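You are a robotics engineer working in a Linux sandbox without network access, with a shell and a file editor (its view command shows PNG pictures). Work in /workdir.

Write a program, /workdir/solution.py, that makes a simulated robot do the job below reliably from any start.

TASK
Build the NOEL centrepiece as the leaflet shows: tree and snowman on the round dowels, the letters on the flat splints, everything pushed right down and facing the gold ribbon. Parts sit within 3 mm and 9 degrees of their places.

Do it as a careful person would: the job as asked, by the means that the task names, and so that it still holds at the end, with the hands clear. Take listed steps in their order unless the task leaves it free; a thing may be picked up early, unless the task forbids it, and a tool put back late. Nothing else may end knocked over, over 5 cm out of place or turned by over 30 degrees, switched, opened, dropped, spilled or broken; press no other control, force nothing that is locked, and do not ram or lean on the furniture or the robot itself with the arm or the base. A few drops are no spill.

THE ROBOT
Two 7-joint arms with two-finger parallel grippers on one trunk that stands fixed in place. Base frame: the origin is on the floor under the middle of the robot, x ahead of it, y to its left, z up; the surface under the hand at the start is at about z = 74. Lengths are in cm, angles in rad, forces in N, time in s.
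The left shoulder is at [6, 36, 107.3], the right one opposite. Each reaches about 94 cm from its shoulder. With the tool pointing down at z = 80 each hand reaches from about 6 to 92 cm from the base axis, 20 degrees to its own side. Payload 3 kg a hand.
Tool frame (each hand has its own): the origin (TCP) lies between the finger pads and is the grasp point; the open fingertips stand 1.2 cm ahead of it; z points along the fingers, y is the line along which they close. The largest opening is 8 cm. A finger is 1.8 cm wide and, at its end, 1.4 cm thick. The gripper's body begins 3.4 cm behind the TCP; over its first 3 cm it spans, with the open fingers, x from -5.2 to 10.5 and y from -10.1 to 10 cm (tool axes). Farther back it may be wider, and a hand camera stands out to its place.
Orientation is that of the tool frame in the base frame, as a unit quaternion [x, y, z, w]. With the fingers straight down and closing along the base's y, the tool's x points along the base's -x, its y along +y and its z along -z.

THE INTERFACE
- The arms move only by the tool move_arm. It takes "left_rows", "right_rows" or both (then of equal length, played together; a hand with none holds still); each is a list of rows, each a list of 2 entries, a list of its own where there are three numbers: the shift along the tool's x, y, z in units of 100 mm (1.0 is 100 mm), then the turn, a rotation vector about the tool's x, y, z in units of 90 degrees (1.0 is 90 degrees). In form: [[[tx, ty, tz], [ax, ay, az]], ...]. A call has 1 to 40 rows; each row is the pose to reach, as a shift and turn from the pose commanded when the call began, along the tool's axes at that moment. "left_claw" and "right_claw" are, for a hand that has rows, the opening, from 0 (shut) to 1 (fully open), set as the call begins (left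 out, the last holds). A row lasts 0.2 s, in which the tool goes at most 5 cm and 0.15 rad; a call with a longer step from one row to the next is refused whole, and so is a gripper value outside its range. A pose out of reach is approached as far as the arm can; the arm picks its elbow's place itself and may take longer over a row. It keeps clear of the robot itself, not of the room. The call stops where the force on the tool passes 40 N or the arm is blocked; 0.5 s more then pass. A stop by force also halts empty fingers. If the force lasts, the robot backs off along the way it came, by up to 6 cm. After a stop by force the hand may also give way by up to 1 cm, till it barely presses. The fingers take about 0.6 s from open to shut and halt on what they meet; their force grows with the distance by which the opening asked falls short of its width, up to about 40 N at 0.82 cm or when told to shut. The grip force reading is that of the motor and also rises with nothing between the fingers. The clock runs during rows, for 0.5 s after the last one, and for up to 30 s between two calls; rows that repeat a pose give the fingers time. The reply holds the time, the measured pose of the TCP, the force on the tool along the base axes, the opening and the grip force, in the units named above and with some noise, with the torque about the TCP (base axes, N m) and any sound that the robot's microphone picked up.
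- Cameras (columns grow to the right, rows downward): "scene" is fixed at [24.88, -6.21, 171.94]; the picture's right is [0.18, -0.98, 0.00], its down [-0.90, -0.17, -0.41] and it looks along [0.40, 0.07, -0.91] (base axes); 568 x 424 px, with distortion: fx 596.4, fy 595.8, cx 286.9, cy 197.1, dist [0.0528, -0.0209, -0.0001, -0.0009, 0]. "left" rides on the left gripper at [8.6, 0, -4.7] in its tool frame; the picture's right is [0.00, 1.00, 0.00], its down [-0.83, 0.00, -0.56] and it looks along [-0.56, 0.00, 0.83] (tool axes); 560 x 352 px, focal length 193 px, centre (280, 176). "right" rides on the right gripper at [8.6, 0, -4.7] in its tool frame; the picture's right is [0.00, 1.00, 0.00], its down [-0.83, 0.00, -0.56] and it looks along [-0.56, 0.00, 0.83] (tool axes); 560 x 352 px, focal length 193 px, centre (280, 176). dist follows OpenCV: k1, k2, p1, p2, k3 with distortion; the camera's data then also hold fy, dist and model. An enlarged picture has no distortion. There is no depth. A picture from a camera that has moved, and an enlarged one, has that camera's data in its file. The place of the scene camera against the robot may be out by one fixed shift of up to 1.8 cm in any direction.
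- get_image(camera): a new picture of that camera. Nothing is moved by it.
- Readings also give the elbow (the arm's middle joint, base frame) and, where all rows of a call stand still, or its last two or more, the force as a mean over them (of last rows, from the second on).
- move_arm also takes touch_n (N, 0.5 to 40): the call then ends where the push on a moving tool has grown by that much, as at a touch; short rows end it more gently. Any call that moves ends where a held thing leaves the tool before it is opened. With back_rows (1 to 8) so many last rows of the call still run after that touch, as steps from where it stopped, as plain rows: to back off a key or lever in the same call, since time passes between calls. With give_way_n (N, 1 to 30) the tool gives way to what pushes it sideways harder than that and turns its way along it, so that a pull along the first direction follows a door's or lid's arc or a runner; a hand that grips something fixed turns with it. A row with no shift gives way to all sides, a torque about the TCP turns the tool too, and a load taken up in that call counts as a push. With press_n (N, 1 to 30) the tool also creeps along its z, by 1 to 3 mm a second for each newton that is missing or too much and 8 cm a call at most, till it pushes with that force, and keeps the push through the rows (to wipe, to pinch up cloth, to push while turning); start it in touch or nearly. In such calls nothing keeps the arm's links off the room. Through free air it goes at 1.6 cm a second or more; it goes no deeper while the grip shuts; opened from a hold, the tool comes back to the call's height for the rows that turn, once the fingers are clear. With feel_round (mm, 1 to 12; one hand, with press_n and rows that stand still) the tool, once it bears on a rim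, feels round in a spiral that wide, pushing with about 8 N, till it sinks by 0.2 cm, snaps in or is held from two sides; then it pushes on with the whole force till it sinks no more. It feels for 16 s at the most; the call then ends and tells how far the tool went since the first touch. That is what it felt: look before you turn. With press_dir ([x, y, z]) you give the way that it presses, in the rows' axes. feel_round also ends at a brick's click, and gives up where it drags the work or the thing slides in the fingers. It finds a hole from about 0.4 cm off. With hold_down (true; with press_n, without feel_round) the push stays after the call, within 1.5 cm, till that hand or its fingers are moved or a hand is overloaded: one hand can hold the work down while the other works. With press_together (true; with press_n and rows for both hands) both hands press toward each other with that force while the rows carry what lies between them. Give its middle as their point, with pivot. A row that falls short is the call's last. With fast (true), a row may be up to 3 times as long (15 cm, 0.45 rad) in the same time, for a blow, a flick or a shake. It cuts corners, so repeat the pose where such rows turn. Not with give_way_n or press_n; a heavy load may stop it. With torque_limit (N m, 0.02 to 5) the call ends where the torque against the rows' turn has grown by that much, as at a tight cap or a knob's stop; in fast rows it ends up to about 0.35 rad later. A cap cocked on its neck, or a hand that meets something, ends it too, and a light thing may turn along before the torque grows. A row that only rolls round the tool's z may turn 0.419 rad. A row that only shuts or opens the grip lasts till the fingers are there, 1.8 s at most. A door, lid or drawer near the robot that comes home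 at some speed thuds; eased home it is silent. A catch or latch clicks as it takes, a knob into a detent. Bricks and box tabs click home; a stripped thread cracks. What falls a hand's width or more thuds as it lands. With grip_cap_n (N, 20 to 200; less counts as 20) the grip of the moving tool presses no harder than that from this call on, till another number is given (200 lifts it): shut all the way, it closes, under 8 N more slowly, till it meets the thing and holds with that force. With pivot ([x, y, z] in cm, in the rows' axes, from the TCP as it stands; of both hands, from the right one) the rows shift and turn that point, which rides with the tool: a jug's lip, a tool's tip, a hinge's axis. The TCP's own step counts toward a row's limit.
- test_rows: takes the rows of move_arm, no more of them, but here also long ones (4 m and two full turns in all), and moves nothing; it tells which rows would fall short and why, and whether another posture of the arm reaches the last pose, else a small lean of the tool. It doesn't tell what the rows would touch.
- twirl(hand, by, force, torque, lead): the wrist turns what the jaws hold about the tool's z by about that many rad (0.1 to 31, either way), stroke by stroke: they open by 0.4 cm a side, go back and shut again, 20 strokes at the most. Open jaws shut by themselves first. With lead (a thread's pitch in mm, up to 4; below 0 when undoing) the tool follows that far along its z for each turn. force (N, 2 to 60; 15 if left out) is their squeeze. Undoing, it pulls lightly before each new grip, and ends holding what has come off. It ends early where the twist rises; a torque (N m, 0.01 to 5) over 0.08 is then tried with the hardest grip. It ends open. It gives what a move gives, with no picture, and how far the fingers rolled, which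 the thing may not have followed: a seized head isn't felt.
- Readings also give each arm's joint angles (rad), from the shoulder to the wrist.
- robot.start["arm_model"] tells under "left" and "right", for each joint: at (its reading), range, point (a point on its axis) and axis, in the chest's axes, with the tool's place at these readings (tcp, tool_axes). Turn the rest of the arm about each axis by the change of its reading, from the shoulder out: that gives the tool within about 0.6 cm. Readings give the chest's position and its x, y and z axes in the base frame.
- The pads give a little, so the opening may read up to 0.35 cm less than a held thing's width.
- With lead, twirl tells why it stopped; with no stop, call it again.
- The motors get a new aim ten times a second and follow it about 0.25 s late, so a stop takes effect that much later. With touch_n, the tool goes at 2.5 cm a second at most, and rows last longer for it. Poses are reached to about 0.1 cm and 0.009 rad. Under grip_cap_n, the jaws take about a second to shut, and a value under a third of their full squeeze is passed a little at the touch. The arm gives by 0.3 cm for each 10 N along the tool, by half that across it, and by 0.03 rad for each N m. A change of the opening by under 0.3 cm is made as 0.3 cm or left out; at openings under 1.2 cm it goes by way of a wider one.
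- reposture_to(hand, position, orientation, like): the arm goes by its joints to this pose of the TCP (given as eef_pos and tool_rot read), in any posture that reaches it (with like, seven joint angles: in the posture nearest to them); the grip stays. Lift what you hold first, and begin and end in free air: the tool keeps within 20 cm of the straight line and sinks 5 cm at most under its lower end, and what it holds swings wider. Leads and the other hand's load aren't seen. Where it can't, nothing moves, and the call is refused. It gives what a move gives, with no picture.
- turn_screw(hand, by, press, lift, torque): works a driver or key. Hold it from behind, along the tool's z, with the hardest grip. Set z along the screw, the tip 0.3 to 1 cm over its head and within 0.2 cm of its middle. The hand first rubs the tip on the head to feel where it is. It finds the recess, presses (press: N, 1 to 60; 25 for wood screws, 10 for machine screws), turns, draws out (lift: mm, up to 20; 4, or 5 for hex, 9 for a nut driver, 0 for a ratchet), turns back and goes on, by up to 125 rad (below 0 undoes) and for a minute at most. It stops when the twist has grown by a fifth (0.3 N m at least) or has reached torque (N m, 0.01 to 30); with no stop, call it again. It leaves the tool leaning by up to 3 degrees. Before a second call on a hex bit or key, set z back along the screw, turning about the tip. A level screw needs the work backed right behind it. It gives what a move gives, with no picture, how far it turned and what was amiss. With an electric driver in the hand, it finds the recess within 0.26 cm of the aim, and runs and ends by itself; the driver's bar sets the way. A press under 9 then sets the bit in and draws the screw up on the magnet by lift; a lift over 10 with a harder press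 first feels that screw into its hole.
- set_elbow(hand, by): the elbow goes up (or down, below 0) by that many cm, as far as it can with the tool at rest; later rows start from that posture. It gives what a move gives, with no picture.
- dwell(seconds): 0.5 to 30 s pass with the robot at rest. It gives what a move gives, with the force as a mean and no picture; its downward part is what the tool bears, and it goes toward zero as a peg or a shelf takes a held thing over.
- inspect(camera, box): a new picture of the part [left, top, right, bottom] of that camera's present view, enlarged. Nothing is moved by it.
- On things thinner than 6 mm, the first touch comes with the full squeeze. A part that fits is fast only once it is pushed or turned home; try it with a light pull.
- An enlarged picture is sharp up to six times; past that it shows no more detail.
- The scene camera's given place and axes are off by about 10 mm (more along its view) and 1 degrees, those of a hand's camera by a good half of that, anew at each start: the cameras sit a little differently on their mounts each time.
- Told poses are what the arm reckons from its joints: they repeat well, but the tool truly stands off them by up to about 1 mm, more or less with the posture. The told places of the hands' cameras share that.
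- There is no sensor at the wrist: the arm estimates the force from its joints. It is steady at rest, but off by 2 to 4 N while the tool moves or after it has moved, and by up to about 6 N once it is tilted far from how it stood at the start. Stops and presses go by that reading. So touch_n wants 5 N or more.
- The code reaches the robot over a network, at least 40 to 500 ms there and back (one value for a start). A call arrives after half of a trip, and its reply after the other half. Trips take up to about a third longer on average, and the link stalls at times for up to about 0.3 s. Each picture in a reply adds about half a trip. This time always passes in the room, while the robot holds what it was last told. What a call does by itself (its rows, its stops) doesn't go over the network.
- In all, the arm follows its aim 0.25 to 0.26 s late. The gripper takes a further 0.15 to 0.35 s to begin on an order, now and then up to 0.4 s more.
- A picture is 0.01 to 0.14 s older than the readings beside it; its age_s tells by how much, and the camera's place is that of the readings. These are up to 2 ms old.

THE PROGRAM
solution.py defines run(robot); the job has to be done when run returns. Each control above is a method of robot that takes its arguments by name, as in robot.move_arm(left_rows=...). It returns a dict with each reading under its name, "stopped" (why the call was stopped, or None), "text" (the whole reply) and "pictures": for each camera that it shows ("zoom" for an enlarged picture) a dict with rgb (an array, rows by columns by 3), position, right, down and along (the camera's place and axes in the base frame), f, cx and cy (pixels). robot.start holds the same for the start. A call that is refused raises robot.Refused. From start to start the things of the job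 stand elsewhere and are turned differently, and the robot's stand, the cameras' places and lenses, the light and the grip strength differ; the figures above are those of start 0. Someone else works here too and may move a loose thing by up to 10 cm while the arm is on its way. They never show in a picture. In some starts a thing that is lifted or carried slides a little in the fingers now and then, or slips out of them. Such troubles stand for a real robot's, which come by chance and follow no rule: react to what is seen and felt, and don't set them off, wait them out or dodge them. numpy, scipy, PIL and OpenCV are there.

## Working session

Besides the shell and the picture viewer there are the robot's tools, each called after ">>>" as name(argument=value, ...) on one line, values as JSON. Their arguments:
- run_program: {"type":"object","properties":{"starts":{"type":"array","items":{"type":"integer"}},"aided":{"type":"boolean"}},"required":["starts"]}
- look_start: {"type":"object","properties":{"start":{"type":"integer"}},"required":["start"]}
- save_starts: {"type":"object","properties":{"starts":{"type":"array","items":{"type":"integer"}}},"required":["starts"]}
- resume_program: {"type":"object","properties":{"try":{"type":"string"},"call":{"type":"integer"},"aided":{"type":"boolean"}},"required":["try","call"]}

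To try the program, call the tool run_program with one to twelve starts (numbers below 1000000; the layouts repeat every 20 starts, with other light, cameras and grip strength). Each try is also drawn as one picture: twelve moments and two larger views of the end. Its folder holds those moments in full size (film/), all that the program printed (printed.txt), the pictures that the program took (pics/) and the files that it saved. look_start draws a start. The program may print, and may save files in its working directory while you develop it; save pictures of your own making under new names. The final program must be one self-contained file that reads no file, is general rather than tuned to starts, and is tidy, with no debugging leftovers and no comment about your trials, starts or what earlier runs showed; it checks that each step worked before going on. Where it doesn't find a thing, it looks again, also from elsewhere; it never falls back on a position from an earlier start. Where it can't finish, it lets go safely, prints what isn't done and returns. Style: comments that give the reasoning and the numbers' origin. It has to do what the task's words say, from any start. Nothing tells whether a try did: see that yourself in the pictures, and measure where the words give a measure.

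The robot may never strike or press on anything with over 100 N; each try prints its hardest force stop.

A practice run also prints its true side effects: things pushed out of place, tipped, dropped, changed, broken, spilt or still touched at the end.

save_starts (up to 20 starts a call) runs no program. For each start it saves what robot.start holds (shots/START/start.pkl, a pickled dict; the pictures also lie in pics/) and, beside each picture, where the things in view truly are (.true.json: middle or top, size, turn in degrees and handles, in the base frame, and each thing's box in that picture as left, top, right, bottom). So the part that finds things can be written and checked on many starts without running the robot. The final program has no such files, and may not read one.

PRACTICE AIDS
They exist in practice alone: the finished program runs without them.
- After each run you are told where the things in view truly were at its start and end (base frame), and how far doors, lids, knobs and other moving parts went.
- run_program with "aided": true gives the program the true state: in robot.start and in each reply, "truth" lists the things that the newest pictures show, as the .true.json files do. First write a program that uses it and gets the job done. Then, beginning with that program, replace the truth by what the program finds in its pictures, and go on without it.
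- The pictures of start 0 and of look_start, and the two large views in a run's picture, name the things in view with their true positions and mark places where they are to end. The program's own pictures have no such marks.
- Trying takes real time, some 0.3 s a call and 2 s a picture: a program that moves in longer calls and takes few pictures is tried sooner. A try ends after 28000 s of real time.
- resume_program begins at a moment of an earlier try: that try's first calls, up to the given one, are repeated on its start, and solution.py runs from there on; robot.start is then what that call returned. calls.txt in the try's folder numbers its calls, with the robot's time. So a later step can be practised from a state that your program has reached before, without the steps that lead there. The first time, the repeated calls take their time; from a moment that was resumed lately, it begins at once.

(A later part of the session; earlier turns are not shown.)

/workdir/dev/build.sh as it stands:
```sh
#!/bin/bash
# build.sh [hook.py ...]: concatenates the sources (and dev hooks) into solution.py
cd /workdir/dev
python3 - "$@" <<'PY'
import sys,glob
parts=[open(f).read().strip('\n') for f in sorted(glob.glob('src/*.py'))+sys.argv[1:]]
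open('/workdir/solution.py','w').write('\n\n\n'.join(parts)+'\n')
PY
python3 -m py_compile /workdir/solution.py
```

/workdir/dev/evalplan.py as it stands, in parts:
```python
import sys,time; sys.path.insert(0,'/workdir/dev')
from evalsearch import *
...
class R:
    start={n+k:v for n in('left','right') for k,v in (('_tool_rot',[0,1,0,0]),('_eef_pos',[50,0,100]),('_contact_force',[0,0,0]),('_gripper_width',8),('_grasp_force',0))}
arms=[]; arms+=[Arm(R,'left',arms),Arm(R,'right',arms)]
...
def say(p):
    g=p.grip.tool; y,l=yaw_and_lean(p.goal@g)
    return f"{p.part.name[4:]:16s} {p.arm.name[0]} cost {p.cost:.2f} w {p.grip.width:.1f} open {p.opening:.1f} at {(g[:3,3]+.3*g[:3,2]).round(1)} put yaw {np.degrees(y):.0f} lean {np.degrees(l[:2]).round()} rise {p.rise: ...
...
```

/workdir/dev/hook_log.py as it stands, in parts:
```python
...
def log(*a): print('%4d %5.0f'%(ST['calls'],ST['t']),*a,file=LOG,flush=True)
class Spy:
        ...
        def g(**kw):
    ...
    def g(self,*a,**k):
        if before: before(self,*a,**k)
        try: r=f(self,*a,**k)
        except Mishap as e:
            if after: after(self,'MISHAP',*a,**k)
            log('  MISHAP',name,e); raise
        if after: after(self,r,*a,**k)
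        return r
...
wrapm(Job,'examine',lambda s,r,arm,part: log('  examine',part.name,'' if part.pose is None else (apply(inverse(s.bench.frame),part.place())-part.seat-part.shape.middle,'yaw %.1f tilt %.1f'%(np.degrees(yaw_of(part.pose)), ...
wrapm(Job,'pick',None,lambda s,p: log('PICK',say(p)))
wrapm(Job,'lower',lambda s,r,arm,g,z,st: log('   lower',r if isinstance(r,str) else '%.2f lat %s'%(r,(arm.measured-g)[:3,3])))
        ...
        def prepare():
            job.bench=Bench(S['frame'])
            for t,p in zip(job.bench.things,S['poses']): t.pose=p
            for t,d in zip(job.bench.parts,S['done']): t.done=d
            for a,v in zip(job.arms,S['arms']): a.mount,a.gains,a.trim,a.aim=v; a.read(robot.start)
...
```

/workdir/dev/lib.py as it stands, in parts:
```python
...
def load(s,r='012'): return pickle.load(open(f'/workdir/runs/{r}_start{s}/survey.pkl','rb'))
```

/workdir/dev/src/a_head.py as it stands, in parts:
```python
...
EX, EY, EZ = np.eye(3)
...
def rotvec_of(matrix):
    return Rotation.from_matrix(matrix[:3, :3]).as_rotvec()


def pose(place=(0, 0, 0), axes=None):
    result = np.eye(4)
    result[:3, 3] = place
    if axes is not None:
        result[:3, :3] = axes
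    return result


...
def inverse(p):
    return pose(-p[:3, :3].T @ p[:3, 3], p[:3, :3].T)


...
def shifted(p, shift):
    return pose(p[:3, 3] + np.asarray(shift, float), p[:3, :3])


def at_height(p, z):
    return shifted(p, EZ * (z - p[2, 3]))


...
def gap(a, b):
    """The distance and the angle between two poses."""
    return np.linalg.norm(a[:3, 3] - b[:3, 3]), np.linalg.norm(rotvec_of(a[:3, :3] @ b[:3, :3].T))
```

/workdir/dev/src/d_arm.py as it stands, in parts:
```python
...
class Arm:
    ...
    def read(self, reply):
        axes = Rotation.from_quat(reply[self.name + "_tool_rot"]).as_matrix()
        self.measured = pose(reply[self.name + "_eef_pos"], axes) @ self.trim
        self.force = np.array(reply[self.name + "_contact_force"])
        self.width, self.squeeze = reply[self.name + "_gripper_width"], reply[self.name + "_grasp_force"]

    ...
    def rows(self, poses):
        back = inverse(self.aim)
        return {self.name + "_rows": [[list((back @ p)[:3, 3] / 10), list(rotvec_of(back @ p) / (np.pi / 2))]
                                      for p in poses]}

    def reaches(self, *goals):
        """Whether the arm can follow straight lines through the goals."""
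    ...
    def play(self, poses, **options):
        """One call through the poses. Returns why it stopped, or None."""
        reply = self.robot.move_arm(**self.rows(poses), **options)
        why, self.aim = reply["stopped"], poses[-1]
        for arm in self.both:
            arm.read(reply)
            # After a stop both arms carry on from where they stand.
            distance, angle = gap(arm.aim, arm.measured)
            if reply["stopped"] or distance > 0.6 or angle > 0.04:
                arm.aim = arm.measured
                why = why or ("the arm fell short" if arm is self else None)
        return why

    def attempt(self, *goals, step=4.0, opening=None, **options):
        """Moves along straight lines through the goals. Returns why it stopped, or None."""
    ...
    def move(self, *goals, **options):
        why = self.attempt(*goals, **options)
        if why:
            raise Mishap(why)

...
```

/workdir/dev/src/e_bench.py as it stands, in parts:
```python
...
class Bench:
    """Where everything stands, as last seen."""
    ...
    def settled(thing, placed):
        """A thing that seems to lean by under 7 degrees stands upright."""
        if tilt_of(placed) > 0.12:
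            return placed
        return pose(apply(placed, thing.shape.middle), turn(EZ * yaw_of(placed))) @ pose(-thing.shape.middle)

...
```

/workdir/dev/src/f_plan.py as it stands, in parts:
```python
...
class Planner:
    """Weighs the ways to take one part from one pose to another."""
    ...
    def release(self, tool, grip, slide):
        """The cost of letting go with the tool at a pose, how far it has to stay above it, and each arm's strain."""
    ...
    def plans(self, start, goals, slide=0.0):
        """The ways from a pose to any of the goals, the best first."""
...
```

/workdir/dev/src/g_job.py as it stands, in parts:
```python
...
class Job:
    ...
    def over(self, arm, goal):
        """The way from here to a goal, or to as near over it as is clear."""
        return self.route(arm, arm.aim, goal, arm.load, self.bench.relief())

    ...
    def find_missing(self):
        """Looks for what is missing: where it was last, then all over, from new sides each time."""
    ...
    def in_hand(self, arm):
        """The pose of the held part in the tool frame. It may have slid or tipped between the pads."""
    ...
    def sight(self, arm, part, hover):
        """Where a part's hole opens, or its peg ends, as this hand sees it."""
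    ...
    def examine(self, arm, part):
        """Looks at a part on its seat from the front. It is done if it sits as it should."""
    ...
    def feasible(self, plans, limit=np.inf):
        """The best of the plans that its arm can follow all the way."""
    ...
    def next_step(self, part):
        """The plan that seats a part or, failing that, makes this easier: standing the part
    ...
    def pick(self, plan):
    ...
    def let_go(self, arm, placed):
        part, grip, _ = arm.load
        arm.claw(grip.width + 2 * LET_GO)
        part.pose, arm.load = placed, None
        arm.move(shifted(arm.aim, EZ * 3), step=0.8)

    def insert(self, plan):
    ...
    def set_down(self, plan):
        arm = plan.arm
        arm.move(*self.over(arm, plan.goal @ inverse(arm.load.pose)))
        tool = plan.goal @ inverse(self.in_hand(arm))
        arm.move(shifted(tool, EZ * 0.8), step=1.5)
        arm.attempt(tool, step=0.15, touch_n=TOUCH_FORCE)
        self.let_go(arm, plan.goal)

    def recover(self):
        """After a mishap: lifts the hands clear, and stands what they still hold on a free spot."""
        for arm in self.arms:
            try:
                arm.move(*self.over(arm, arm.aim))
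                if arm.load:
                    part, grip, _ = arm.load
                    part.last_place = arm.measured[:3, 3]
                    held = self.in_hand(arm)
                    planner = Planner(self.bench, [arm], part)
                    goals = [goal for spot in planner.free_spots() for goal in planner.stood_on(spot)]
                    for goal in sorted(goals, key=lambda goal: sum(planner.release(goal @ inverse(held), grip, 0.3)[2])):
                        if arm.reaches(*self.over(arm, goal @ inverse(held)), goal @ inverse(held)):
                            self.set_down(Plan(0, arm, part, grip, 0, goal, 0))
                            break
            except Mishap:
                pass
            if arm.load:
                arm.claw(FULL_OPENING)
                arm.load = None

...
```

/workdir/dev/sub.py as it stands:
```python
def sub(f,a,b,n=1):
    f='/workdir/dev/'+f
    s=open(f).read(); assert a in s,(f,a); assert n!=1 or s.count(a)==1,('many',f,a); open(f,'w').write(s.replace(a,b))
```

```bash
cd /workdir/dev; cat > /tmp/e3.py <<'E'
import sys,pickle; sys.path.insert(0,'/workdir/dev')
from sub import sub
sub('src/d_arm.py','''        back = inverse(self.aim)
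        return {self.name + "_rows": [[list((back @ p)[:3, 3] / 10), list(rotvec_of(back @ p) / (np.pi / 2))]
                                      for p in poses]}''','''        steps = (self.trim @ inverse(self.aim) @ p @ inverse(self.trim) for p in poses)
        return {self.name + "_rows": [[list(step[:3, 3] / 10), list(rotvec_of(step) / (np.pi / 2))] for step in steps]}''')
sub('src/d_arm.py','''        why, self.aim = reply["stopped"], poses[-1]
        for arm in self.both:
            arm.read(reply)
            # After a stop both arms carry on from where they stand.
            distance, angle = gap(arm.aim, arm.measured)
            if reply["stopped"] or distance > 0.6 or angle > 0.04:
                arm.aim = arm.measured
                why = why or ("the arm fell short" if arm is self else None)
        return why''','''        for arm in self.both:
            arm.read(reply)
            # After a stop, and at rest in free air, the commanded pose is the measured one.
            if reply["stopped"] or gap(poses[0], poses[-1])[0] > 2 and "touch_n" not in options:
                arm.aim = arm.measured
            elif arm is self:
                arm.aim = poses[-1]
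        distance, angle = gap(poses[-1], self.measured)
        return reply["stopped"] or ("the arm fell short" if distance > 1 or angle > 0.05 else None)''')
sub('src/d_arm.py','''        self.force = np''','''        self.joints = np.array(reply[self.name + "_joint angles"])
        self.force = np''')
sub('src/g_job.py','''                    for goal in sorted(goals, key=lambda goal: sum(planner.release(goal @ inverse(held), grip, 0.3)[2])):
                        if arm.reaches(''','''                    costs = [cost + strain for cost, _, (strain,) in (planner.release(goal @ inverse(held), grip, 0) for goal in goals)]
                    for cost, goal in sorted(zip(costs, goals), key=lambda entry: entry[0]):
                        if cost < np.inf and arm.reaches(''')
sub('hook_log.py',"log('PICK',say(p))","log('PICK',say(p),'q',p.arm.joints)")
sub('evalplan.py',"('_grasp_force',0)","('_grasp_force',0),('_joint angles',[0]*7)")
E
python3 /tmp/e3.py; python3 - <<'E'
import pickle,glob
f=glob.glob('/workdir/shots/*/start.pkl')[0]; S=pickle.load(open(f,'rb')); print([k for k in S if k!='pictures']); print(S['arm_model']['right'])
E
cat > hook_ball.py <<'E'
def series(arm,cmd,cap,n=9):
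    arm.attempt(*[arm.aim]*2,opening=cmd,grip_cap_n=cap); out=[(arm.width,arm.squeeze)]
    for _ in range(n): arm.read(arm.robot.dwell(seconds=0.5)); out.append((arm.width,arm.squeeze))
    log('   series',round(cmd,2),cap,' '.join('%.2f/%.1f'%o for o in out))
def trial(job,part,cmd,cap):
    try:
        job.find_missing(); P=Planner(job.bench,job.arms,part)
        home=at_height(Bench.settled(part,part.pose),part.pose[2,3])
        plan=job.feasible(P.plans(part.pose,[home],0.3)); arm=plan.arm
        oc=arm.claw; arm.claw=lambda o,**k: series(arm,cmd,cap)
        try: job.pick(plan)
        finally: arm.claw=oc
        top=shifted(arm.aim,EZ*1)
        for k in range(2):
            arm.attempt(shifted(top,(0,0,8)),top,shifted(top,(0,0,8)),top); job.in_hand(arm)
        job.set_down(plan)
    except Mishap as e: log('fail',e); job.recover()
def work(job):
    job.prepare(); b=job.bench
    for idx,w,sq in ((7,5.0,(1.0,1.4,1.8,1.0,1.4,1.8)),(8,3.9,(1.0,1.35,1.0,1.35)),(16,2.0,(0.55,0.7,0.55,0.7)),(15,2.0,(0.55,0.7))):
        part=b.parts[idx]; part.grips=[g for g in part.grips if g.width==w and g.tool[2,2]<-0.99]
        for s in sq: trial(job,part,w-s,200)
Job.work=work
E
echo /workdir/runs/025_start4/state_07.pkl > resume.txt; ./build.sh hook_log.py hook_ball.py
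```

```text
['stopped', 'text', 'time_s', 'left_eef_pos', 'left_tool_rot', 'left_contact_force', 'left_wrist_torque', 'left_gripper_width', 'left_grasp_force', 'left_joint angles', 'left_elbow', 'right_eef_pos', 'right_tool_rot', 'right_contact_force', 'right_wrist_torque', 'right_gripper_width', 'right_grasp_force', 'right_joint angles', 'right_elbow', 'chest position', 'chest axes', 'arm_model']
{'at': [0.19844, -0.0452, 0.10367, 2.12092, 0.00576, 1.065, 0.3002], 'range': [[-2.86234, 2.86234], [-1.72788, 1.72788], [-2.86234, 2.86234], [0.10472, 3.03687], [-2.86234, 2.86234], [-0.57596, 3.12414], [-3.64774, 2.07694]], 'point': [[6.0, -36.0, 0.0], [6.0, -36.0, 0.0], [4.6, -36.28, 31.57], [12.47, -33.83, 31.94], [48.38, -22.7, 20.58], [48.38, -22.7, 20.58], [56.79, -20.1, 9.89]], 'axis': [[0.0, 0.0, 1.0], [-0.1972, 0.9804, 0.0], [-0.0444, -0.0089, 0.999], [-0.2974, 0.9547, -0.0047], [0.8362, 0.2581, -0.4838], [-0.2948, 0.9556, 0.0004], [0.0007, 0.0006, -1.0]], 'slides': [False, False, False, False, False, False, False], 'tcp': [56.8, -20.09, -0.11], 'tool_axes': [[-1.0, 0.001, -0.0007], [0.001, 1.0, 0.0006], [0.0007, 0.0006, -1.0]]}
```

>>> resume_program(try="025_start4", call=446)

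```text
start 4: the program ran to its end; ended at 1176 s after 500 calls; force stops 0; side effects: none; picture: runs/028_start4/film.png
truly, at the start (base frame, cm): round bamboo dowel middle [59.1, 18.9, 80.4], turned -90.0 degrees; round bamboo dowel middle [59.1, 15.0, 80.4], turned -90.0 degrees; flat bamboo splint middle [39.3, 21.8, 76.5], turned -90.0 degrees; flat bamboo splint middle [39.3, 19.2, 76.5], turned -90.0 degrees; largest green tree tier middle [50.8, 9.0, 75.9], turned -90.0 degrees; large green tree tier middle [34.9, 27.8, 75.9], turned 79.0 degrees; small green tree tier middle [33.3, -0.6, 75.7], turned -169.0 degrees; smallest green tree tier middle [42.8, 8.8, 75.9], turned -90.0 degrees; gold tree star middle [62.3, 13.7, 77.1], turned 97.0 degrees; snowman body middle [68.3, -35.5, 76.2], turned -165.0 degrees; snowman head middle [54.7, -34.7, 76.6], turned -124.0 degrees; black snowman hat middle [60.2, -46.2, 75.9], turned 101.0 degrees; red letter n middle [49.2, -43.6, 78.0], turned 164.0 degrees; red letter o middle [43.5, -29.1, 78.0], turned -63.0 degrees; red letter e middle [35.9, -46.1, 78.0], turned 28.0 degrees; red letter l middle [50.8, -27.9, 78.0], turned 93.0 degrees
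truly, at the end (base frame, cm): round bamboo dowel middle [48.5, -17.1, 81.0], turned -120.0 degrees; flat bamboo splint middle [39.3, 19.2, 76.5], turned -90.0 degrees; flat bamboo splint middle [39.3, 16.6, 76.5], turned -90.0 degrees; flat bamboo splint middle [39.3, 14.0, 76.5], turned -90.0 degrees; largest green tree tier middle [48.4, -2.8, 78.7], turned -101.0 degrees; large green tree tier middle [48.4, -2.9, 80.7], turned -61.0 degrees; small green tree tier middle [48.4, -2.9, 82.7], turned -12.0 degrees; smallest green tree tier middle [48.3, -3.0, 84.7], turned -103.0 degrees; gold tree star middle [48.3, -3.0, 87.9], turned 89.0 degrees; snowman body middle [68.2, -35.5, 76.2], turned -165.0 degrees; snowman head middle [54.7, -34.6, 76.6], turned -124.0 degrees; black snowman hat middle [60.2, -46.2, 75.9], turned 101.0 degrees; red letter n middle [49.2, -43.6, 78.0], turned 164.0 degrees; red letter o middle [43.5, -29.0, 78.0], turned -63.0 degrees; red letter e middle [35.9, -46.1, 78.0], turned 28.0 degrees; red letter l middle [50.8, -28.0, 78.0], turned 93.0 degrees
```

```bash
cd /workdir; grep -v -E "refit" runs/028_start4/log.txt | cut -c6-175 | sed 's/ \+/ /g; s/ seen.*//; s/(right hand): the held thing//; s/\(PICK the [a-zA-Z]*\).*/\1/; s/\[\] .*//; s/\[[0-9]*\] sc/sc/' | sed -n 1,170p
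```

```text
 567 PICK the body
 577 STOP row 2  left the tool 
 587 series 4.0 200 3.78/3.6 4.14/1.2 3.28/5.7 3.96/1.2 3.96/1.2 3.96/1.3 3.96/1.1 3.96/1.3 3.96/1.5 3.96/1.2
 587 hand w 3.96 N 1.2 rel [0.02 0.06 0.03] [-0.2 -0.8 0.1] sc 0.87
 591 hand w 3.96 N 1.6 rel [0. 0.06 0.04] [-0.1 -1. 0.1] sc 0.85
 594 hand w 3.96 N 1.1 rel [0.01 0.06 0.04] [-0.1 -0.9 0.1] sc 0.86
 596 hand w 3.96 N 1.8 rel [0.01 0.06 0.03] [-0.1 -0.9 0.1] sc 0.86
 598 hand w 3.96 N 1.5 rel [0.01 0.06 0.04] [-0.1 -0.8 0.1] sc 0.86
 606 PICK the body
 613 STOP row 3  left the tool 
 624 series 3.6 200 3.02/8.4 3.02/9.1 3.49/4.8 3.85/3.2 3.82/3.9 3.64/2.4 3.46/4.6 3.82/2.4 3.74/3.5 3.42/3.9
 624 hand w 3.42 N 3.9 rel [-0.02 0.07 0.06] [ 0. -1.1 0.1] sc 0.88
 627 hand w 3.71 N 3.8 rel [0.02 0.07 0.23] [ 0.1 -1.1 0.1] sc 0.85
 630 hand w 3.67 N 2.3 rel [0.01 0.06 0.28] [ 0.1 -1.1 -0.6] sc 0.84
 633 hand w 3.67 N 2.2 rel [-0.04 0.06 0.33] [ 0. -1. -0.6] sc 0.84
 635 hand w 3.67 N 2.2 rel [-0.07 0.06 0.34] [-0. -1.1 -0.9] sc 0.85
 642 PICK the body
 650 STOP row 3  left the tool 
 661 series 3.2 200 2.70/11.2 3.20/2.6 3.38/3.7 3.31/4.4 3.31/3.8 3.31/3.6 3.31/3.4 3.31/4.0 3.31/3.9 3.31/4.4
 661 hand w 3.31 N 4.4 rel [-0.81 0.07 -0.07] [-0.1 -0.8 1. ] sc 0.74
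 664 hand w 3.31 N 3.5 rel [-0.85 0.07 -0.05] [-0. -1.1 0.9] sc 0.77
 668 hand w 3.31 N 4.1 rel [-0.85 0.07 -0.05] [-0. -1.1 0.9] sc 0.75
 670 hand w 3.31 N 3.9 rel [-0.86 0.07 -0.04] [-0. -1.1 0.9] sc 0.78
 672 hand w 3.31 N 4.0 rel [-0.84 0.07 -0.05] [-0.1 -1.1 0.9] sc 0.76
 679 PICK the body
 687 STOP row 2  left the tool 
 697 series 4.0 200 3.78/3.1 3.92/2.7 4.10/1.6 4.03/0.8 3.96/1.4 3.96/1.0 3.96/1.7 3.96/1.7 3.96/1.3 3.96/1.1
 697 hand w 3.96 N 1.1 rel [0.01 0.06 0.07] [-0.1 -1.3 -0. ] sc 0.86
 701 hand w 3.96 N 1.6 rel [-0.02 0.06 0.09] [-0. -1.5 -0. ] sc 0.86
 704 hand w 3.96 N 1.7 rel [-0. 0.06 0.07] [-0. -1.4 -0. ] sc 0.86
 706 hand w 3.96 N 1.3 rel [-0.02 0.06 0.09] [-0. -1.5 -0. ] sc 0.87
 708 hand w 3.96 N 1.7 rel [-0.01 0.06 0.08] [-0. -1.3 0. ] sc 0.87
 716 PICK the body
 724 STOP row 3  left the tool 
 735 series 3.6 200 3.49/2.7 3.46/3.2 3.46/2.8 3.46/2.9 3.46/2.8 3.46/3.5 3.46/3.0 3.46/3.4 3.46/3.5 3.46/3.3
 735 hand w 3.46 N 3.3 rel [0.09 0.07 0.02] [ 0. -1.2 0.3] sc 0.88
 738 hand w 3.46 N 2.8 rel [0.09 0.07 0.02] [-0. -1.2 0.3] sc 0.88
 741 hand w 3.46 N 2.9 rel [0.09 0.07 0.02] [-0. -1.2 0.3] sc 0.88
 744 hand w 3.46 N 3.0 rel [0.09 0.07 0.02] [-0. -1.2 0.3] sc 0.88
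 746 hand w 3.46 N 3.5 rel [0.09 0.07 0.02] [ 0. -1.2 0.3] sc 0.87
 753 PICK the body
 761 STOP row 3  left the tool 
 771 series 3.2 200 3.28/20.2 3.24/5.1 3.35/6.1 3.38/4.2 2.66/10.1 2.77/12.5 3.35/3.7 3.31/3.7 3.31/3.3 3.31/4.0
 771 hand w 3.31 N 4.0 rel [ 0.11 0.07 -0.01] [ 0. -0.8 0.1] sc 0.90
 775 hand w 3.31 N 4.0 rel [ 0.11 0.07 -0.01] [ 0. -0.8 0.1] sc 0.89
 778 hand w 3.31 N 3.5 rel [ 0.11 0.07 -0.01] [ 0. -1. 0.1] sc 0.89
 780 hand w 3.31 N 4.1 rel [ 0.11 0.07 -0.01] [ 0. -0.8 0.1] sc 0.88
 782 hand w 3.31 N 3.9 rel [ 0.12 0.07 -0.02] [-0. -0.7 0.1] sc 0.88
 790 PICK the head
 803 STOP row 3  left the tool 
 813 series 2.9 200 2.77/3.9 2.74/3.3 2.74/3.3 2.74/3.6 2.74/2.5 2.74/2.8 2.74/2.7 2.74/2.8 2.74/2.6 2.74/2.3
 813 hand w 2.74 N 2.3 rel [-0.06 0.07 -0.04] [0. 0.5 0.1] sc 0.73
 817 hand w 2.74 N 3.0 rel [-0.1 0.07 -0.03] [ 0. 0.7 -0.2] sc 0.98
 820 hand w 2.74 N 2.8 rel [-0.1 0.07 -0.03] [-0.1 0.5 -0.2] sc 0.98
 822 hand w 2.74 N 3.3 rel [-0.1 0.07 -0.04] [-0.1 0.3 -0.2] sc 0.98
 824 hand w 2.74 N 3.1 rel [-0.1 0.07 -0.04] [ 0. 0.4 -0. ] sc 0.91
 832 PICK the head
 840 STOP row 3  left the tool 
 850 series 2.55 200 2.45/6.7 2.45/5.3 2.45/5.1 2.45/5.7 2.45/5.3 2.45/5.4 2.45/5.7 2.45/5.7 2.45/4.8 2.45/5.5
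 850 hand w 2.45 N 5.5 rel [0.15 0.06 0.01] [0. 1.3 0.1] sc 0.75
 853 hand w 2.45 N 5.2 rel [ 0.4 0.11 -0.04] [-0. -0.8 -0. ] sc 0.86
 856 hand w 2.45 N 5.6 rel [ 0.49 0.12 -0.08] [ 0. 0.1 -0. ] sc 0.94
 859 hand w 2.45 N 6.0 rel [ 0.49 0.12 -0.09] [0. 0.1 0. ] sc 0.94
 860 hand w 2.45 N 5.0 rel [ 0.48 0.12 -0.08] [ 0.1 -0.2 0. ] sc 0.92
 868 PICK the head
 877 STOP row 2  left the tool 
 887 series 2.9 200 2.77/4.1 2.70/2.6 2.81/19.6 2.99/2.4 2.99/2.3 2.99/2.1 2.99/2.3 2.99/2.3 2.99/2.0 2.99/2.4
 887 hand w 2.99 N 2.4 rel [0.64 0.11 0.13] [-0. -1.7 0.2] sc 0.82
 891 hand w 2.99 N 1.4 rel [0.79 0.11 0.06] [ 0.1 -0.5 0.2] sc 0.96
 894 hand w 2.99 N 2.2 rel [0.78 0.11 0.06] [ 0. -1.3 0.3] sc 0.95
 897 hand w 2.99 N 2.1 rel [0.77 0.11 0.05] [-0. -1.3 0.3] sc 0.96
 898 hand w 2.99 N 2.1 rel [0.77 0.11 0.06] [ 0. -1.4 0.2] sc 0.93
 906 PICK the head
 914 STOP row 3  left the tool 
 924 series 2.55 200 2.09/11.6 2.66/3.6 2.66/3.5 2.66/3.4 2.66/3.2 2.66/3.6 2.66/3.3 2.66/3.0 2.66/3.6 2.66/4.0
 924 hand w 2.66 N 4.0 rel [-0.05 0.08 0.07] [0. 0.4 0.1] sc 0.73
 928 hand w 2.66 N 3.4 rel [-0.06 0.07 0.07] [-0.1 -0.4 -0.1] sc 0.96
 931 hand w 2.66 N 3.4 rel [-0.06 0.07 0.06] [-0.1 -0.8 -0.5] sc 0.98
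 934 hand w 2.66 N 3.0 rel [-0.06 0.07 0.06] [-0.1 -0.2 -0.1] sc 0.97
 935 hand w 2.66 N 3.6 rel [-0.07 0.07 0.06] [-0.1 -0.3 -0.1] sc 0.96
 943 PICK the O
 951 STOP row 3  left the tool 
 962 series 1.45 200 1.08/13.1 1.51/3.5 1.51/3.2 1.51/3.6 1.51/3.2 1.51/3.7 1.51/3.7 1.51/3.6 1.55/4.5 1.51/4.6
 962 hand w 1.51 N 4.6 rel [-0.12 0.04 0.04] [ 0.3 -0.1 0.5] sc 0.99
 964 STOP row 7  left the tool 
 965 hand w 1.4 N 0.1 rel [ 0.78 -0. 1.33] [-0.1 2.2 1.4] sc 0.51
 970 hand w 1.4 N 0.0 rel [1.31 0.05 2.52] [ 0.5 18.2 1. ] sc 0.77
 974 hand w 1.4 N 0.0 rel [0.29 0.04 3.8 ] [-0.3 -0.3 0.1] sc 0.83
 976 hand w 1.4 N 0.2 rel [0.54 0.03 4.43] [-0.3 0.6 -0. ] sc 0.72
 983 PICK the O
 992 STOP row 2  left the tool 
 1002 series 1.3 200 1.26/6.7 1.26/6.5 1.26/6.3 1.26/6.6 1.26/6.3 1.26/6.4 1.26/6.6 1.26/6.2 1.26/6.2 1.26/6.7
 1002 hand w 1.26 N 6.7 rel [-0.01 0.07 0.1 ] [0.2 0.2 0.1] sc 0.98
 1006 hand w 1.26 N 6.3 rel [-0.01 0.07 0.1 ] [0.2 0.1 0.2] sc 0.99
 1010 hand w 1.26 N 5.9 rel [-0.03 0.07 0.11] [ 0.3 -0.1 0.2] sc 0.99
 1014 hand w 1.26 N 5.7 rel [-0.06 0.07 0.13] [ 0.3 -0.3 0.2] sc 0.98
 1016 hand w 1.26 N 5.8 rel [-0.06 0.07 0.13] [ 0.3 -0.3 0.2] sc 0.99
 1024 PICK the O
 1031 STOP row 2  left the tool 
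 1042 series 1.45 200 1.33/5.8 1.33/5.4 1.30/5.2 1.30/5.0 1.30/5.5 1.30/5.2 1.30/5.5 1.30/5.1 1.30/4.9 1.30/5.0
 1042 hand w 1.3 N 5.0 rel [-0.03 0.06 0.01] [0.2 0.2 0.3] sc 0.99
 1045 hand w 1.3 N 5.3 rel [-0.03 0.06 0. ] [0.3 0. 0.4] sc 0.99
 1050 hand w 1.33 N 5.8 rel [-0. 0.07 0.04] [0.4 0.3 0.2] sc 0.99
 1054 hand w 1.3 N 5.4 rel [0.01 0.06 0.06] [0.2 0.8 0.5] sc 0.99
 1055 hand w 1.3 N 5.0 rel [0. 0.06 0.06] [0.3 0.8 0.4] sc 0.97
 1063 PICK the O
 1071 STOP row 3  left the tool 
 1081 series 1.3 200 1.30/6.8 1.26/7.0 1.26/6.5 1.26/6.2 1.26/6.4 1.26/5.9 1.26/6.2 1.26/6.0 1.26/5.9 1.26/6.4
 1081 hand w 1.26 N 6.4 rel [-0.01 0.07 0.01] [0.2 0.4 0.1] sc 0.99
 1085 hand w 1.26 N 5.8 rel [-0.02 0.06 0.01] [0.3 0.3 0.5] sc 0.98
 1089 hand w 1.26 N 6.5 rel [0.01 0.07 0.04] [0.4 0.5 0.4] sc 0.99
 1094 hand w 1.26 N 6.5 rel [0.03 0.07 0.06] [0.4 0.8 0.2] sc 0.99
 1095 hand w 1.26 N 6.6 rel [0.02 0.05 0.06] [0.4 1. 0.6] sc 0.98
 1103 PICK the L
 1111 STOP row 2  left the tool 
 1121 series 1.45 200 1.33/5.3 1.33/5.1 1.33/5.0 1.33/5.0 1.33/5.2 1.33/4.8 1.33/5.3 1.33/4.8 1.33/5.4 1.33/5.8
 1121 hand w 1.33 N 5.8 rel [-0.06 0.07 -0. ] [0.2 0.4 0.4] sc 0.99
 1125 hand w 1.33 N 5.4 rel [-0.07 0.07 -0. ] [0.2 0.4 0.4] sc 0.99
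 1128 hand w 1.33 N 5.5 rel [-0.06 0.07 -0.02] [0.2 0.4 0.2] sc 0.99
 1131 hand w 1.33 N 5.4 rel [-0.07 0.07 -0.03] [0.1 0.4 0.3] sc 0.99
 1132 hand w 1.33 N 4.9 rel [-0.07 0.07 -0.04] [0.2 0.4 0.3] sc 0.99
 1140 PICK the L
 1148 STOP row 3  left the tool 
 1158 series 1.3 200 1.01/17.4 1.37/5.3 1.44/3.8 1.44/4.1 1.44/3.4 1.44/3.8 1.44/3.6 1.44/3.9 1.44/3.9 1.40/3.4
 1158 hand w 1.4 N 3.4 rel [-0.02 0.06 0.06] [-0. -0.5 0.3] sc 0.99
 1162 hand w 1.4 N 3.8 rel [-0.01 0.06 0.05] [ 0. -0.5 0.3] sc 0.99
 1165 hand w 1.4 N 3.8 rel [-0.01 0.06 0.05] [ 0. -0.5 0.2] sc 0.99
 1167 hand w 1.4 N 3.7 rel [-0.02 0.06 0.04] [ 0.1 -0.4 0.2] sc 0.99
 1169 hand w 1.4 N 3.8 rel [-0.02 0.06 0.04] [ 0.1 -0.4 0.3] sc 0.99
 1176 END cpu 13 real 317 {'move_arm': (212, 177), 'test_rows': (16, 2), 'get_image': (16, 5), 'inspect': (112, 39), 'dwell': (144, 82)}
```

```bash
cd /workdir/dev; cat > hook_let.py <<'E'
def series(arm,cmd,cap,n=7):
    for k in range(4):
        arm.attempt(*[arm.aim]*2,opening=cmd,grip_cap_n=cap); out=[(arm.width,arm.squeeze)]
        for _ in range(n): arm.read(arm.robot.dwell(seconds=0.5)); out.append((arm.width,arm.squeeze))
        log('   series',round(cmd,2),cap,' '.join('%.2f/%.1f'%o for o in out))
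        if arm.width<cmd+0.03 and np.ptp([o[0] for o in out[-5:]])<0.05 or k==3: return
        arm.attempt(*[arm.aim]*5,opening=cmd+1.2)
def exact(arm,goal):
    arm.move(goal,step=1.0); e=(goal-arm.measured)[:3,3]
    arm.aim=arm.measured; arm.move(goal); log('   exact',e,'->',(goal-arm.measured)[:3,3])
def work(job):
    job.prepare(); b=job.bench
    for idx,w,cmd in ((14,2.0,1.55),(15,1.6,1.25),(16,2.0,1.55),(17,2.0,1.55)):
        part=b.parts[idx]; part.grips=[g for g in part.grips if g.width==w]
        try:
            for k in range(3):
                plan=job.next_step(part); arm=plan.arm; direct=gap(plan.goal,b.seat(part))[0]<0.01
                oc=arm.claw; arm.claw=lambda o,**k: series(arm,cmd,200)
                try: job.pick(plan)
                finally: arm.claw=oc
                if direct: break
                job.set_down(plan)
            seat=plan.goal; hover=shifted(seat@inverse(arm.load.pose),EZ*(part.depth+4))
            entry=pose(job.sight(arm,part,hover),seat[:3,:3]); arm.move(*job.over(arm,hover))
            tool=inverse(job.in_hand(arm)); arm.move(shifted(entry,EZ*1.2)@tool,step=1.5); best=(9,0)
            for dx in (0,0.06,-0.06,0.12,-0.12,0.18,-0.18,None):
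                tool=inverse(job.in_hand(arm)); g=shifted(entry,(best[1] if dx is None else dx,0,0))@tool
                exact(arm,shifted(g,EZ*0.3)); arm.attempt(shifted(g,EZ*0.15),step=0.08); F0=arm.force
                for z in (-0.28,) if dx is not None else (-0.3,-0.5,-0.7,-0.9,-1.1,-1.25):
                    why=arm.attempt(shifted(g,EZ*z),step=0.08); lag=(arm.measured-shifted(g,EZ*z))[:3,3]
                    log('    dx',dx,'z',z,'lag',lag,'F',arm.force-F0,'w',arm.width,arm.squeeze)
                if dx is None: break
                best=min(best,(lag[2]+0.03*(arm.force-F0)[2]+0.2*abs(dx),dx))
                arm.attempt(shifted(g,EZ*0.4),step=0.3)
            job.in_hand(arm); job.let_go(arm,seat); job.examine(arm,part)
        except Mishap as e: log('fail',e); job.recover()
Job.work=work
E
echo /workdir/runs/026_start4/state_14.pkl > resume.txt; ./build.sh hook_log.py hook_let.py
```

```text
(no output)
```

>>> resume_program(try="026_start4", call=786)

```text
start 4: the program crashed; ended at 1461 s after 375 calls; force stops 0; side effects: none; picture: runs/029_start4/film.png
truly, at the start (base frame, cm): round bamboo dowel middle [59.1, 18.9, 80.4], turned -90.0 degrees; round bamboo dowel middle [59.1, 15.0, 80.4], turned -90.0 degrees; flat bamboo splint middle [39.3, 21.8, 76.5], turned -90.0 degrees; flat bamboo splint middle [39.3, 19.2, 76.5], turned -90.0 degrees; largest green tree tier middle [50.8, 9.0, 75.9], turned -90.0 degrees; large green tree tier middle [34.9, 27.8, 75.9], turned 79.0 degrees; small green tree tier middle [33.3, -0.6, 75.7], turned -169.0 degrees; smallest green tree tier middle [42.8, 8.8, 75.9], turned -90.0 degrees; gold tree star middle [62.3, 13.7, 77.1], turned 97.0 degrees; snowman body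 middle [68.3, -35.5, 76.2], turned -165.0 degrees; snowman head middle [54.7, -34.7, 76.6], turned -124.0 degrees; black snowman hat middle [60.2, -46.2, 75.9], turned 101.0 degrees; red letter n middle [49.2, -43.6, 78.0], turned 164.0 degrees; red letter o middle [43.5, -29.1, 78.0], turned -63.0 degrees; red letter e middle [35.9, -46.1, 78.0], turned 28.0 degrees; red letter l middle [50.8, -27.9, 78.0], turned 93.0 degrees
truly, at the end (base frame, cm): flat bamboo splint middle [42.3, -19.1, 77.2], turned -90.0 degrees; flat bamboo splint middle [42.3, -13.4, 77.2], turned -90.0 degrees; largest green tree tier middle [48.4, -2.8, 78.7], turned -101.0 degrees; large green tree tier middle [48.4, -2.8, 80.7], turned -61.0 degrees; small green tree tier middle [48.4, -2.9, 82.7], turned -11.0 degrees; smallest green tree tier middle [48.4, -2.9, 84.7], turned -101.0 degrees; gold tree star middle [48.4, -2.9, 87.9], turned 92.0 degrees; snowman body middle [48.5, -17.1, 79.9], turned -82.0 degrees; snowman head middle [47.9, -17.2, 83.9], turned -87.0 degrees; black snowman hat middle [48.5, -17.2, 86.7], turned 151.0 degrees; red letter n middle [42.2, -1.1, 80.8], turned -91.0 degrees; red letter o middle [42.3, -7.4, 80.8], turned -90.0 degrees; red letter e middle [37.9, -43.9, 78.0], turned 135.0 degrees; red letter l middle [53.8, -36.0, 78.0], turned -45.0 degrees; white foam plinth middle [45.9, -10.0, 76.3], turned -90.0 degrees; centrepiece work board middle [48.8, -10.0, 75.6], turned -90.0 degrees
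Traceback (most recent call last):
  File "solution.py", line 1713, in run
    job.work()
    ~~~~~~~~^^
  File "solution.py", line 1739, in work
    seat=plan.goal; hover=shifted(seat@inverse(arm.load.pose),EZ*(part.depth+4))
                                               ^^^^^^^^^^^^^
AttributeError: 'NoneType' object has no attribute 'pose'
```

```bash
cd /workdir; grep -v -E "refit|test" runs/029_start4/log.txt | cut -c6-235 | sed 's/ \+/ /g; s/ seen.*//; s/(right hand): the held thing//; s/\[\] .*//; s/\[[0-9]*\] sc/sc/' | sed -n 1,170p
```

```text
 0 PICK the N right cost 1.59 w 2.0 open 3.4 at [0. 0. 5.3] from [ 49.2 -43.7 77.8] yaw -15 to [42.2 0.7 77.6] yaw 90 lean [-24. 0.] rise 0.00 q [-1.84 0.1 2.14 2.85 -0.24 0.36 0.53]
 989 STOP row 2  left the tool 
 997 series 1.55 200 1.58/1.3 1.62/2.0 1.62/2.9 1.62/2.4 1.66/3.3 1.62/2.3 1.62/3.1 1.66/3.2
 1009 series 1.55 200 1.44/4.5 1.44/4.8 1.44/5.0 1.44/4.1 1.44/4.8 1.40/4.8 1.40/4.2 1.44/3.4
 1009 hand w 1.44 N 3.4 rel [-0.06 0.07 0.09] [ 0.2 -0.1 0.1] sc 0.99
 1013 hand w 1.44 N 4.2 rel [-0.09 0.06 0.16] [ 0.1 -0.3 0.2] sc 0.99
 1021 sight [-0.02 0.02 0.02] sc 0.67
 1023 hand w 1.4 N 3.9 rel [-0.14 0.06 0.34] [ 0.1 -1.3 0.2] sc 0.98
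 1026 hand w 1.4 N 4.3 rel [-0.22 0.07 0.39] [ 0.2 -0.8 0. ] sc 0.98
 1028 exact [-0.02 -0.03 -0.02] -> [-0.02 -0.01 -0.02]
 1031 dx 0 z -0.28 lag [-0.01 0. 0.07] F [ 0.5 -0.5 -0.2] w 1.4 3.9
 1033 hand w 1.4 N 4.3 rel [-0.21 0.07 0.39] [ 0.2 -0.8 0. ] sc 0.98
 1035 exact [-0.01 -0. -0.03] -> [-0.01 -0.01 -0.03]
 1038 dx 0.06 z -0.28 lag [0.01 0. 0.02] F [ 0. -0.3 0.6] w 1.4 3.8
 1040 hand w 1.4 N 4.6 rel [-0.21 0.06 0.39] [ 0.2 -0.8 0.1] sc 0.98
 1042 exact [ 0.04 0.06 -0.01] -> [-0.05 -0.01 0.05]
 1046 dx -0.06 z -0.28 lag [0.02 0.01 0.02] F [-0.4 -0.5 3.3] w 1.44 4.8
 1047 hand w 1.44 N 5.1 rel [-0.18 0.07 0.4 ] [ 0.2 -1.6 0. ] sc 0.99
 1049 exact [-0.01 0. -0.02] -> [-0.06 0. 0.07]
 1053 dx 0.12 z -0.28 lag [0.03 0.02 0.01] F [ 0.2 -0.3 1.9] w 1.4 4.4
 1054 hand w 1.44 N 5.3 rel [-0.11 0.07 0.26] [ 0.3 -2.5 0.1] sc 0.98
 1057 exact [-0.09 -0.02 0.06] -> [0.01 0.02 0.03]
 1060 dx -0.12 z -0.28 lag [-0.04 0.01 0.06] F [-0.3 -0.4 1.7] w 1.4 2.8
 1061 hand w 1.44 N 5.1 rel [0.04 0.06 0.25] [ 0.3 -4.2 0.1] sc 0.98
 1064 exact [ 0.09 -0.05 0.01] -> [-0.02 0.01 0.02]
 1067 dx 0.18 z -0.28 lag [ 0.03 -0.07 0.06] F [0.2 0.1 2.3] w 1.44 4.8
 1068 hand w 1.4 N 4.4 rel [0.18 0.07 0.18] [ 0.2 -5.2 0.2] sc 0.97
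 1071 exact [-0.04 0.1 0.01] -> [-0.03 -0.05 -0.02]
 1074 dx -0.18 z -0.28 lag [-0.01 0.07 0.09] F [1.3 1.1 2.3] w 1.4 4.6
 1076 hand w 1.44 N 4.5 rel [0.36 0.07 0.16] [ 0.2 -6.4 0.1] sc 0.99
 1078 exact [ 0.01 -0.02 -0. ] -> [ 0.01 -0.03 0.01]
 1081 dx None z -0.3 lag [-0.02 0.04 0.05] F [-0.5 0.2 3.1] w 1.44 5.4
 1083 dx None z -0.5 lag [-0.01 0.06 0.02] F [-0.8 0.3 3.3] w 1.44 4.8
 1084 dx None z -0.7 lag [-0. 0.07 0.04] F [-0.7 0.1 2.7] w 1.4 4.5
 1086 dx None z -0.9 lag [-0.02 0.05 0.1 ] F [-0.1 0.2 4.4] w 1.44 4.7
 1087 dx None z -1.1 lag [-0.02 0.07 0.08] F [-0.6 0.3 4.2] w 1.44 5.5
 1088 dx None z -1.25 lag [-0. 0.09 0.1 ] F [-0.6 0.6 5.1] w 1.48 5.9
 1088 hand w 1.48 N 5.9 rel [0.67 0.06 0.08] [ 0.3 -5.8 -0.1] sc 0.79
 1100 examine the N (array([ 0.12, 0.09, -0. ]), 'yaw 1.3 tilt 0.2') sc 0.98
 1100 PICK the O right cost 0.50 w 2.0 open 3.4 at [0. 0. 5.3] from [ 43.5 -29.1 77.8] yaw 117 to [ 43.8 -36. 74.8] yaw 45 lean [ 0. -0.] rise 0.00 q [-1.28 -0.13 2.04 2.54 0.21 0.56 0.6 ]
 1117 STOP row 3  left the tool 
 1125 series 1.25 200 1.04/16.0 1.04/15.9 1.04/15.6 1.04/15.5 1.04/16.0 1.04/15.7 1.04/15.6 1.04/15.3
 1125 hand w 1.04 N 15.3 rel [ 0.05 0.09 -0. ] [0.6 0.3 0.1] sc 0.98
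 1128 hand w 1.04 N 16.3 rel [ 0.05 0.08 -0. ] [0.5 0.1 0.3] sc 0.99
 1132 hand w 1.04 N 15.6 rel [ 0.05 0.08 -0. ] [0.6 0.1 0.4] sc 0.99
 1139 PICK the L right cost 3.43 w 1.6 open 3.0 at [0. 1.4 5.2] from [ 50.8 -27.9 77.8] yaw -177 to [ 42.2 -19.1 77.6] yaw -0 lean [ -0. -36.] rise 0.00 q [-1.4 0.28 1.24 2.74 -0.7 0.41 -0.3 ]
 1154 STOP row 3  left the tool 
 1162 series 1.25 200 0.94/13.1 1.30/1.1 1.33/2.5 1.33/3.0 1.33/3.0 1.33/3.5 1.37/2.9 1.37/3.2
 1166 STOP row 3  left the tool 
 1174 series 1.25 200 0.94/22.6 1.30/1.2 1.26/0.1 1.33/2.5 1.33/2.7 1.33/2.3 1.33/3.1 1.33/2.4
 1178 STOP row 3  left the tool 
 1186 series 1.25 200 1.01/23.3 1.30/1.0 1.22/23.5 1.26/1.0 1.30/1.5 1.30/2.2 1.30/1.6 1.30/1.9
 1190 STOP row 3  left the tool 
 1198 series 1.25 200 1.26/1.1 1.30/2.2 1.30/1.3 1.30/1.6 1.30/2.2 1.30/1.6 1.30/1.7 1.30/1.7
 1198 hand w 1.3 N 1.7 rel [0.01 0.05 0.13] [ 0.2 -0.2 0.1] sc 0.98
 1201 hand w 1.3 N 1.8 rel [0.01 0.06 0.13] [ 0.2 -0.2 0.1] sc 0.99
 1201 sight MISHAP sc 0.00
 1201 MISHAP sight the L's splint is not in its place
 1201 fail the L's splint is not in its place
 1204 hand w 1.3 N 1.2 rel [0.01 0.05 0.13] [ 0.2 -0.2 0.1] sc 0.99
 1212 hand w 1.3 N 2.0 rel [0. 0.05 0.15] [ 0.1 0.2 -0. ] sc 0.99
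 1219 PICK the O right cost 0.83 w 2.0 open 3.4 at [ 0. -0.8 5.3] from [ 43.8 -36. 77.9] yaw 45 to [42.2 -7.4 77.6] yaw 90 lean [ 0. -0.] rise 0.00 q [-1.22 0.64 0.85 2.63 -0.81 -0.2 -0.49]
 1228 STOP row 2  left the tool 
 1236 series 1.55 200 1.40/5.0 1.44/5.1 1.40/4.6 1.44/4.3 1.40/4.5 1.44/4.6 1.40/4.6 1.44/4.3
 1236 hand w 1.44 N 4.3 rel [-0.1 0.06 -0.01] [ 0.3 -0.3 0.5] sc 0.99
 1240 hand w 1.44 N 4.8 rel [-0.12 0.06 0.07] [0.2 0.5 0.2] sc 0.99
 1245 sight [-0.03 0.02 0.03] sc 0.88
 1247 hand w 1.4 N 4.4 rel [-0.2 0.06 0.2 ] [0.2 1.9 0.3] sc 0.97
 1250 hand w 1.44 N 4.9 rel [-0.2 0.05 0.2 ] [0.3 2.4 0.5] sc 0.98
 1253 exact [-0.02 -0.04 -0.02] -> [ 0.03 0.01 -0.01]
 1257 dx 0 z -0.28 lag [ 0.01 -0.01 0.31] F [-1.2 -0.2 6.7] w 1.51 22.4
 1258 hand w 1.48 N 23.2 rel [0.19 0.07 0.38] [0.5 1. 0.4] sc 0.94
 1260 exact [ 0.02 0.13 -0.04] -> [-0. -0.01 0.06]
 1264 dx 0.06 z -0.28 lag [0.06 0.07 0.25] F [-1.6 -2.2 8.6] w 1.51 23.0
 1265 hand w 1.48 N 22.8 rel [0.18 0.08 0.43] [ 0.2 2.2 -0.1] sc 0.95
 1268 exact [-0.03 -0.05 0. ] -> [-0.03 -0.03 0. ]
 1271 dx -0.06 z -0.28 lag [ 0.03 -0.05 0.16] F [ 0.6 -2.6 8.6] w 1.48 23.5
 1272 hand w 1.51 N 23.2 rel [0.5 0.1 0.05] [ 0.5 1.7 -0.2] sc 0.83
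 1275 exact [ 0.02 0.13 -0.07] -> [-0.04 -0.16 -0.03]
 1278 dx 0.12 z -0.28 lag [0.05 0.17 0.3 ] F [ 0.4 -0.1 7.4] w 1.48 23.6
 1279 hand w 1.48 N 22.4 rel [0.37 0.11 0.6 ] [ 0. 1.2 -1. ] sc 0.90
 1282 exact [-0.04 -0.14 0.1 ] -> [ 0.06 -0.02 0.04]
 1285 dx -0.12 z -0.28 lag [-0.04 0.05 0.08] F [ 1.1 -0.4 3.6] w 1.48 22.5
 1287 hand w 1.51 N 23.3 rel [0.14 0.08 0.81] [ 0.1 2.5 -0.4] sc 0.94
 1289 exact [ 0.05 -0.01 0.06] -> [ 0. -0.01 -0.05]
 1292 dx 0.18 z -0.28 lag [0.02 0. 0.09] F [-0.8 -0.4 0.4] w 1.48 22.6
 1294 hand w 1.51 N 22.9 rel [0.41 0.13 0.4 ] [-0.6 1.4 -1.4] sc 0.86
 1296 exact [-0. 0.03 -0.09] -> [ 0.03 0.02 -0. ]
 1299 dx -0.18 z -0.28 lag [0.05 0. 0.17] F [-1.5 -3.2 8.6] w 1.48 23.4
 1301 hand w 1.51 N 22.3 rel [0.32 0.12 0.53] [-0.3 1.8 -1.3] sc 0.91
 1303 exact [ 0.02 -0.02 -0.01] -> [ 0.01 -0.02 -0.01]
 1306 dx None z -0.3 lag [-0.04 0.03 0.15] F [-1. -1. 7.3] w 1.51 22.6
 1308 dx None z -0.5 lag [-0.03 0.07 0.19] F [-3.3 -2. 9.4] w 1.48 23.0
 1309 dx None z -0.7 lag [0.02 0.08 0.31] F [-3.3 -2.2 11.5] w 1.48 22.9
 1311 dx None z -0.9 lag [0.05 0.09 0.42] F [-3.9 -1.8 14.9] w 1.51 22.9
 1312 dx None z -1.1 lag [0.09 0.08 0.57] F [-4. -1.7 19.8] w 1.51 23.4
 1314 dx None z -1.25 lag [0.11 0.11 0.51] F [-2.9 -0.1 19.2] w 1.51 22.8
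 1314 hand w 1.51 N 22.8 rel [0.21 0.11 0.65] [-1.7 1. -0.2] sc 0.84
 1325 examine the O (array([ 0.13, -0. , -0. ]), 'yaw -0.3 tilt 0.3') sc 0.96
 1325 PICK the E right cost 1.18 w 2.0 open 3.4 at [0. 0. 5.3] from [ 35.9 -46.1 77.8] yaw 28 to [ 37.8 -44. 74.8] yaw 90 lean [-12. -0.] rise 0.00 q [-0.21 -0.06 0.86 2.67 0.08 0.51 0.58]
 1349 series 1.55 200 1.62/3.1 1.62/2.9 1.62/2.5 1.62/1.9 1.58/1.9 1.62/2.1 1.66/3.0 1.62/2.7
 1353 STOP row 2  left the tool 
 1361 series 1.55 200 1.66/0.1 1.08/12.8 1.58/2.0 1.62/2.2 1.58/2.2 1.58/2.1 1.58/2.4 1.58/2.2
 1364 STOP row 2  left the tool 
 1372 series 1.55 200 1.44/4.1 1.40/3.7 1.40/3.9 1.40/4.0 1.40/4.4 1.40/3.6 1.40/3.7 1.40/3.7
 1372 hand w 1.4 N 3.7 rel [-0.04 0.07 0.04] [0.2 0.1 0.1] sc 1.00
 1376 hand w 1.4 N 4.4 rel [-0.03 0.07 0.03] [0.3 0.1 0.1] sc 0.98
 1380 hand w 1.4 N 3.7 rel [-0.03 0.06 0.03] [0.3 0.2 0.2] sc 0.99
 1387 PICK the E right cost 0.94 w 2.0 open 3.4 at [0. 0. 5.3] from [ 37.8 -44. 77.9] yaw 90 to [ 37.8 -44. 74.8] yaw 135 lean [8. 8.] rise 0.00 q [-0.59 -0.05 0.29 2.92 -0.72 0.27 -1.17]
 1404 STOP row 3  left the tool 
 1412 series 1.55 200 1.48/3.3 1.48/3.2 1.48/2.5 1.48/2.8 1.48/2.9 1.48/3.0 1.48/2.2 1.48/3.6
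 1412 hand w 1.48 N 3.6 rel [0.01 0.04 0.12] [0.3 0.3 0.8] sc 0.99
 1415 hand w 1.48 N 3.8 rel [0.04 0.03 0.1 ] [0.4 0. 0.9] sc 0.98
 1418 hand w 1.48 N 3.8 rel [0.02 0.04 0.12] [0.4 0.3 0.9] sc 0.99
 1426 PICK the E right cost 0.94 w 2.0 open 3.4 at [0. 0. 5.3] from [ 37.8 -44. 77.9] yaw 135 to [ 37.8 -44. 74.8] yaw 135 lean [8. 8.] rise 0.00 q [-0.21 -0.01 -0.05 2.82 0.2 0.53 -2.81]
 1440 STOP row 2  left the tool 
 1448 series 1.55 200 1.44/4.3 1.40/4.5 1.40/3.4 1.40/3.6 1.40/3.9 1.40/4.3 1.40/3.6 1.40/3.7
 1448 hand w 1.4 N 3.7 rel [-0.06 0.04 0.03] [ 0.4 -0. 0.8] sc 0.99
 1452 hand w 1.4 N 4.0 rel [-0.06 0.04 0.02] [ 0.5 -0.2 1. ] sc 0.98
 1453 hand w 1.4 N 3.5 rel [-0.05 0.05 0.02] [ 0.4 -0.1 0.4] sc 0.98
```

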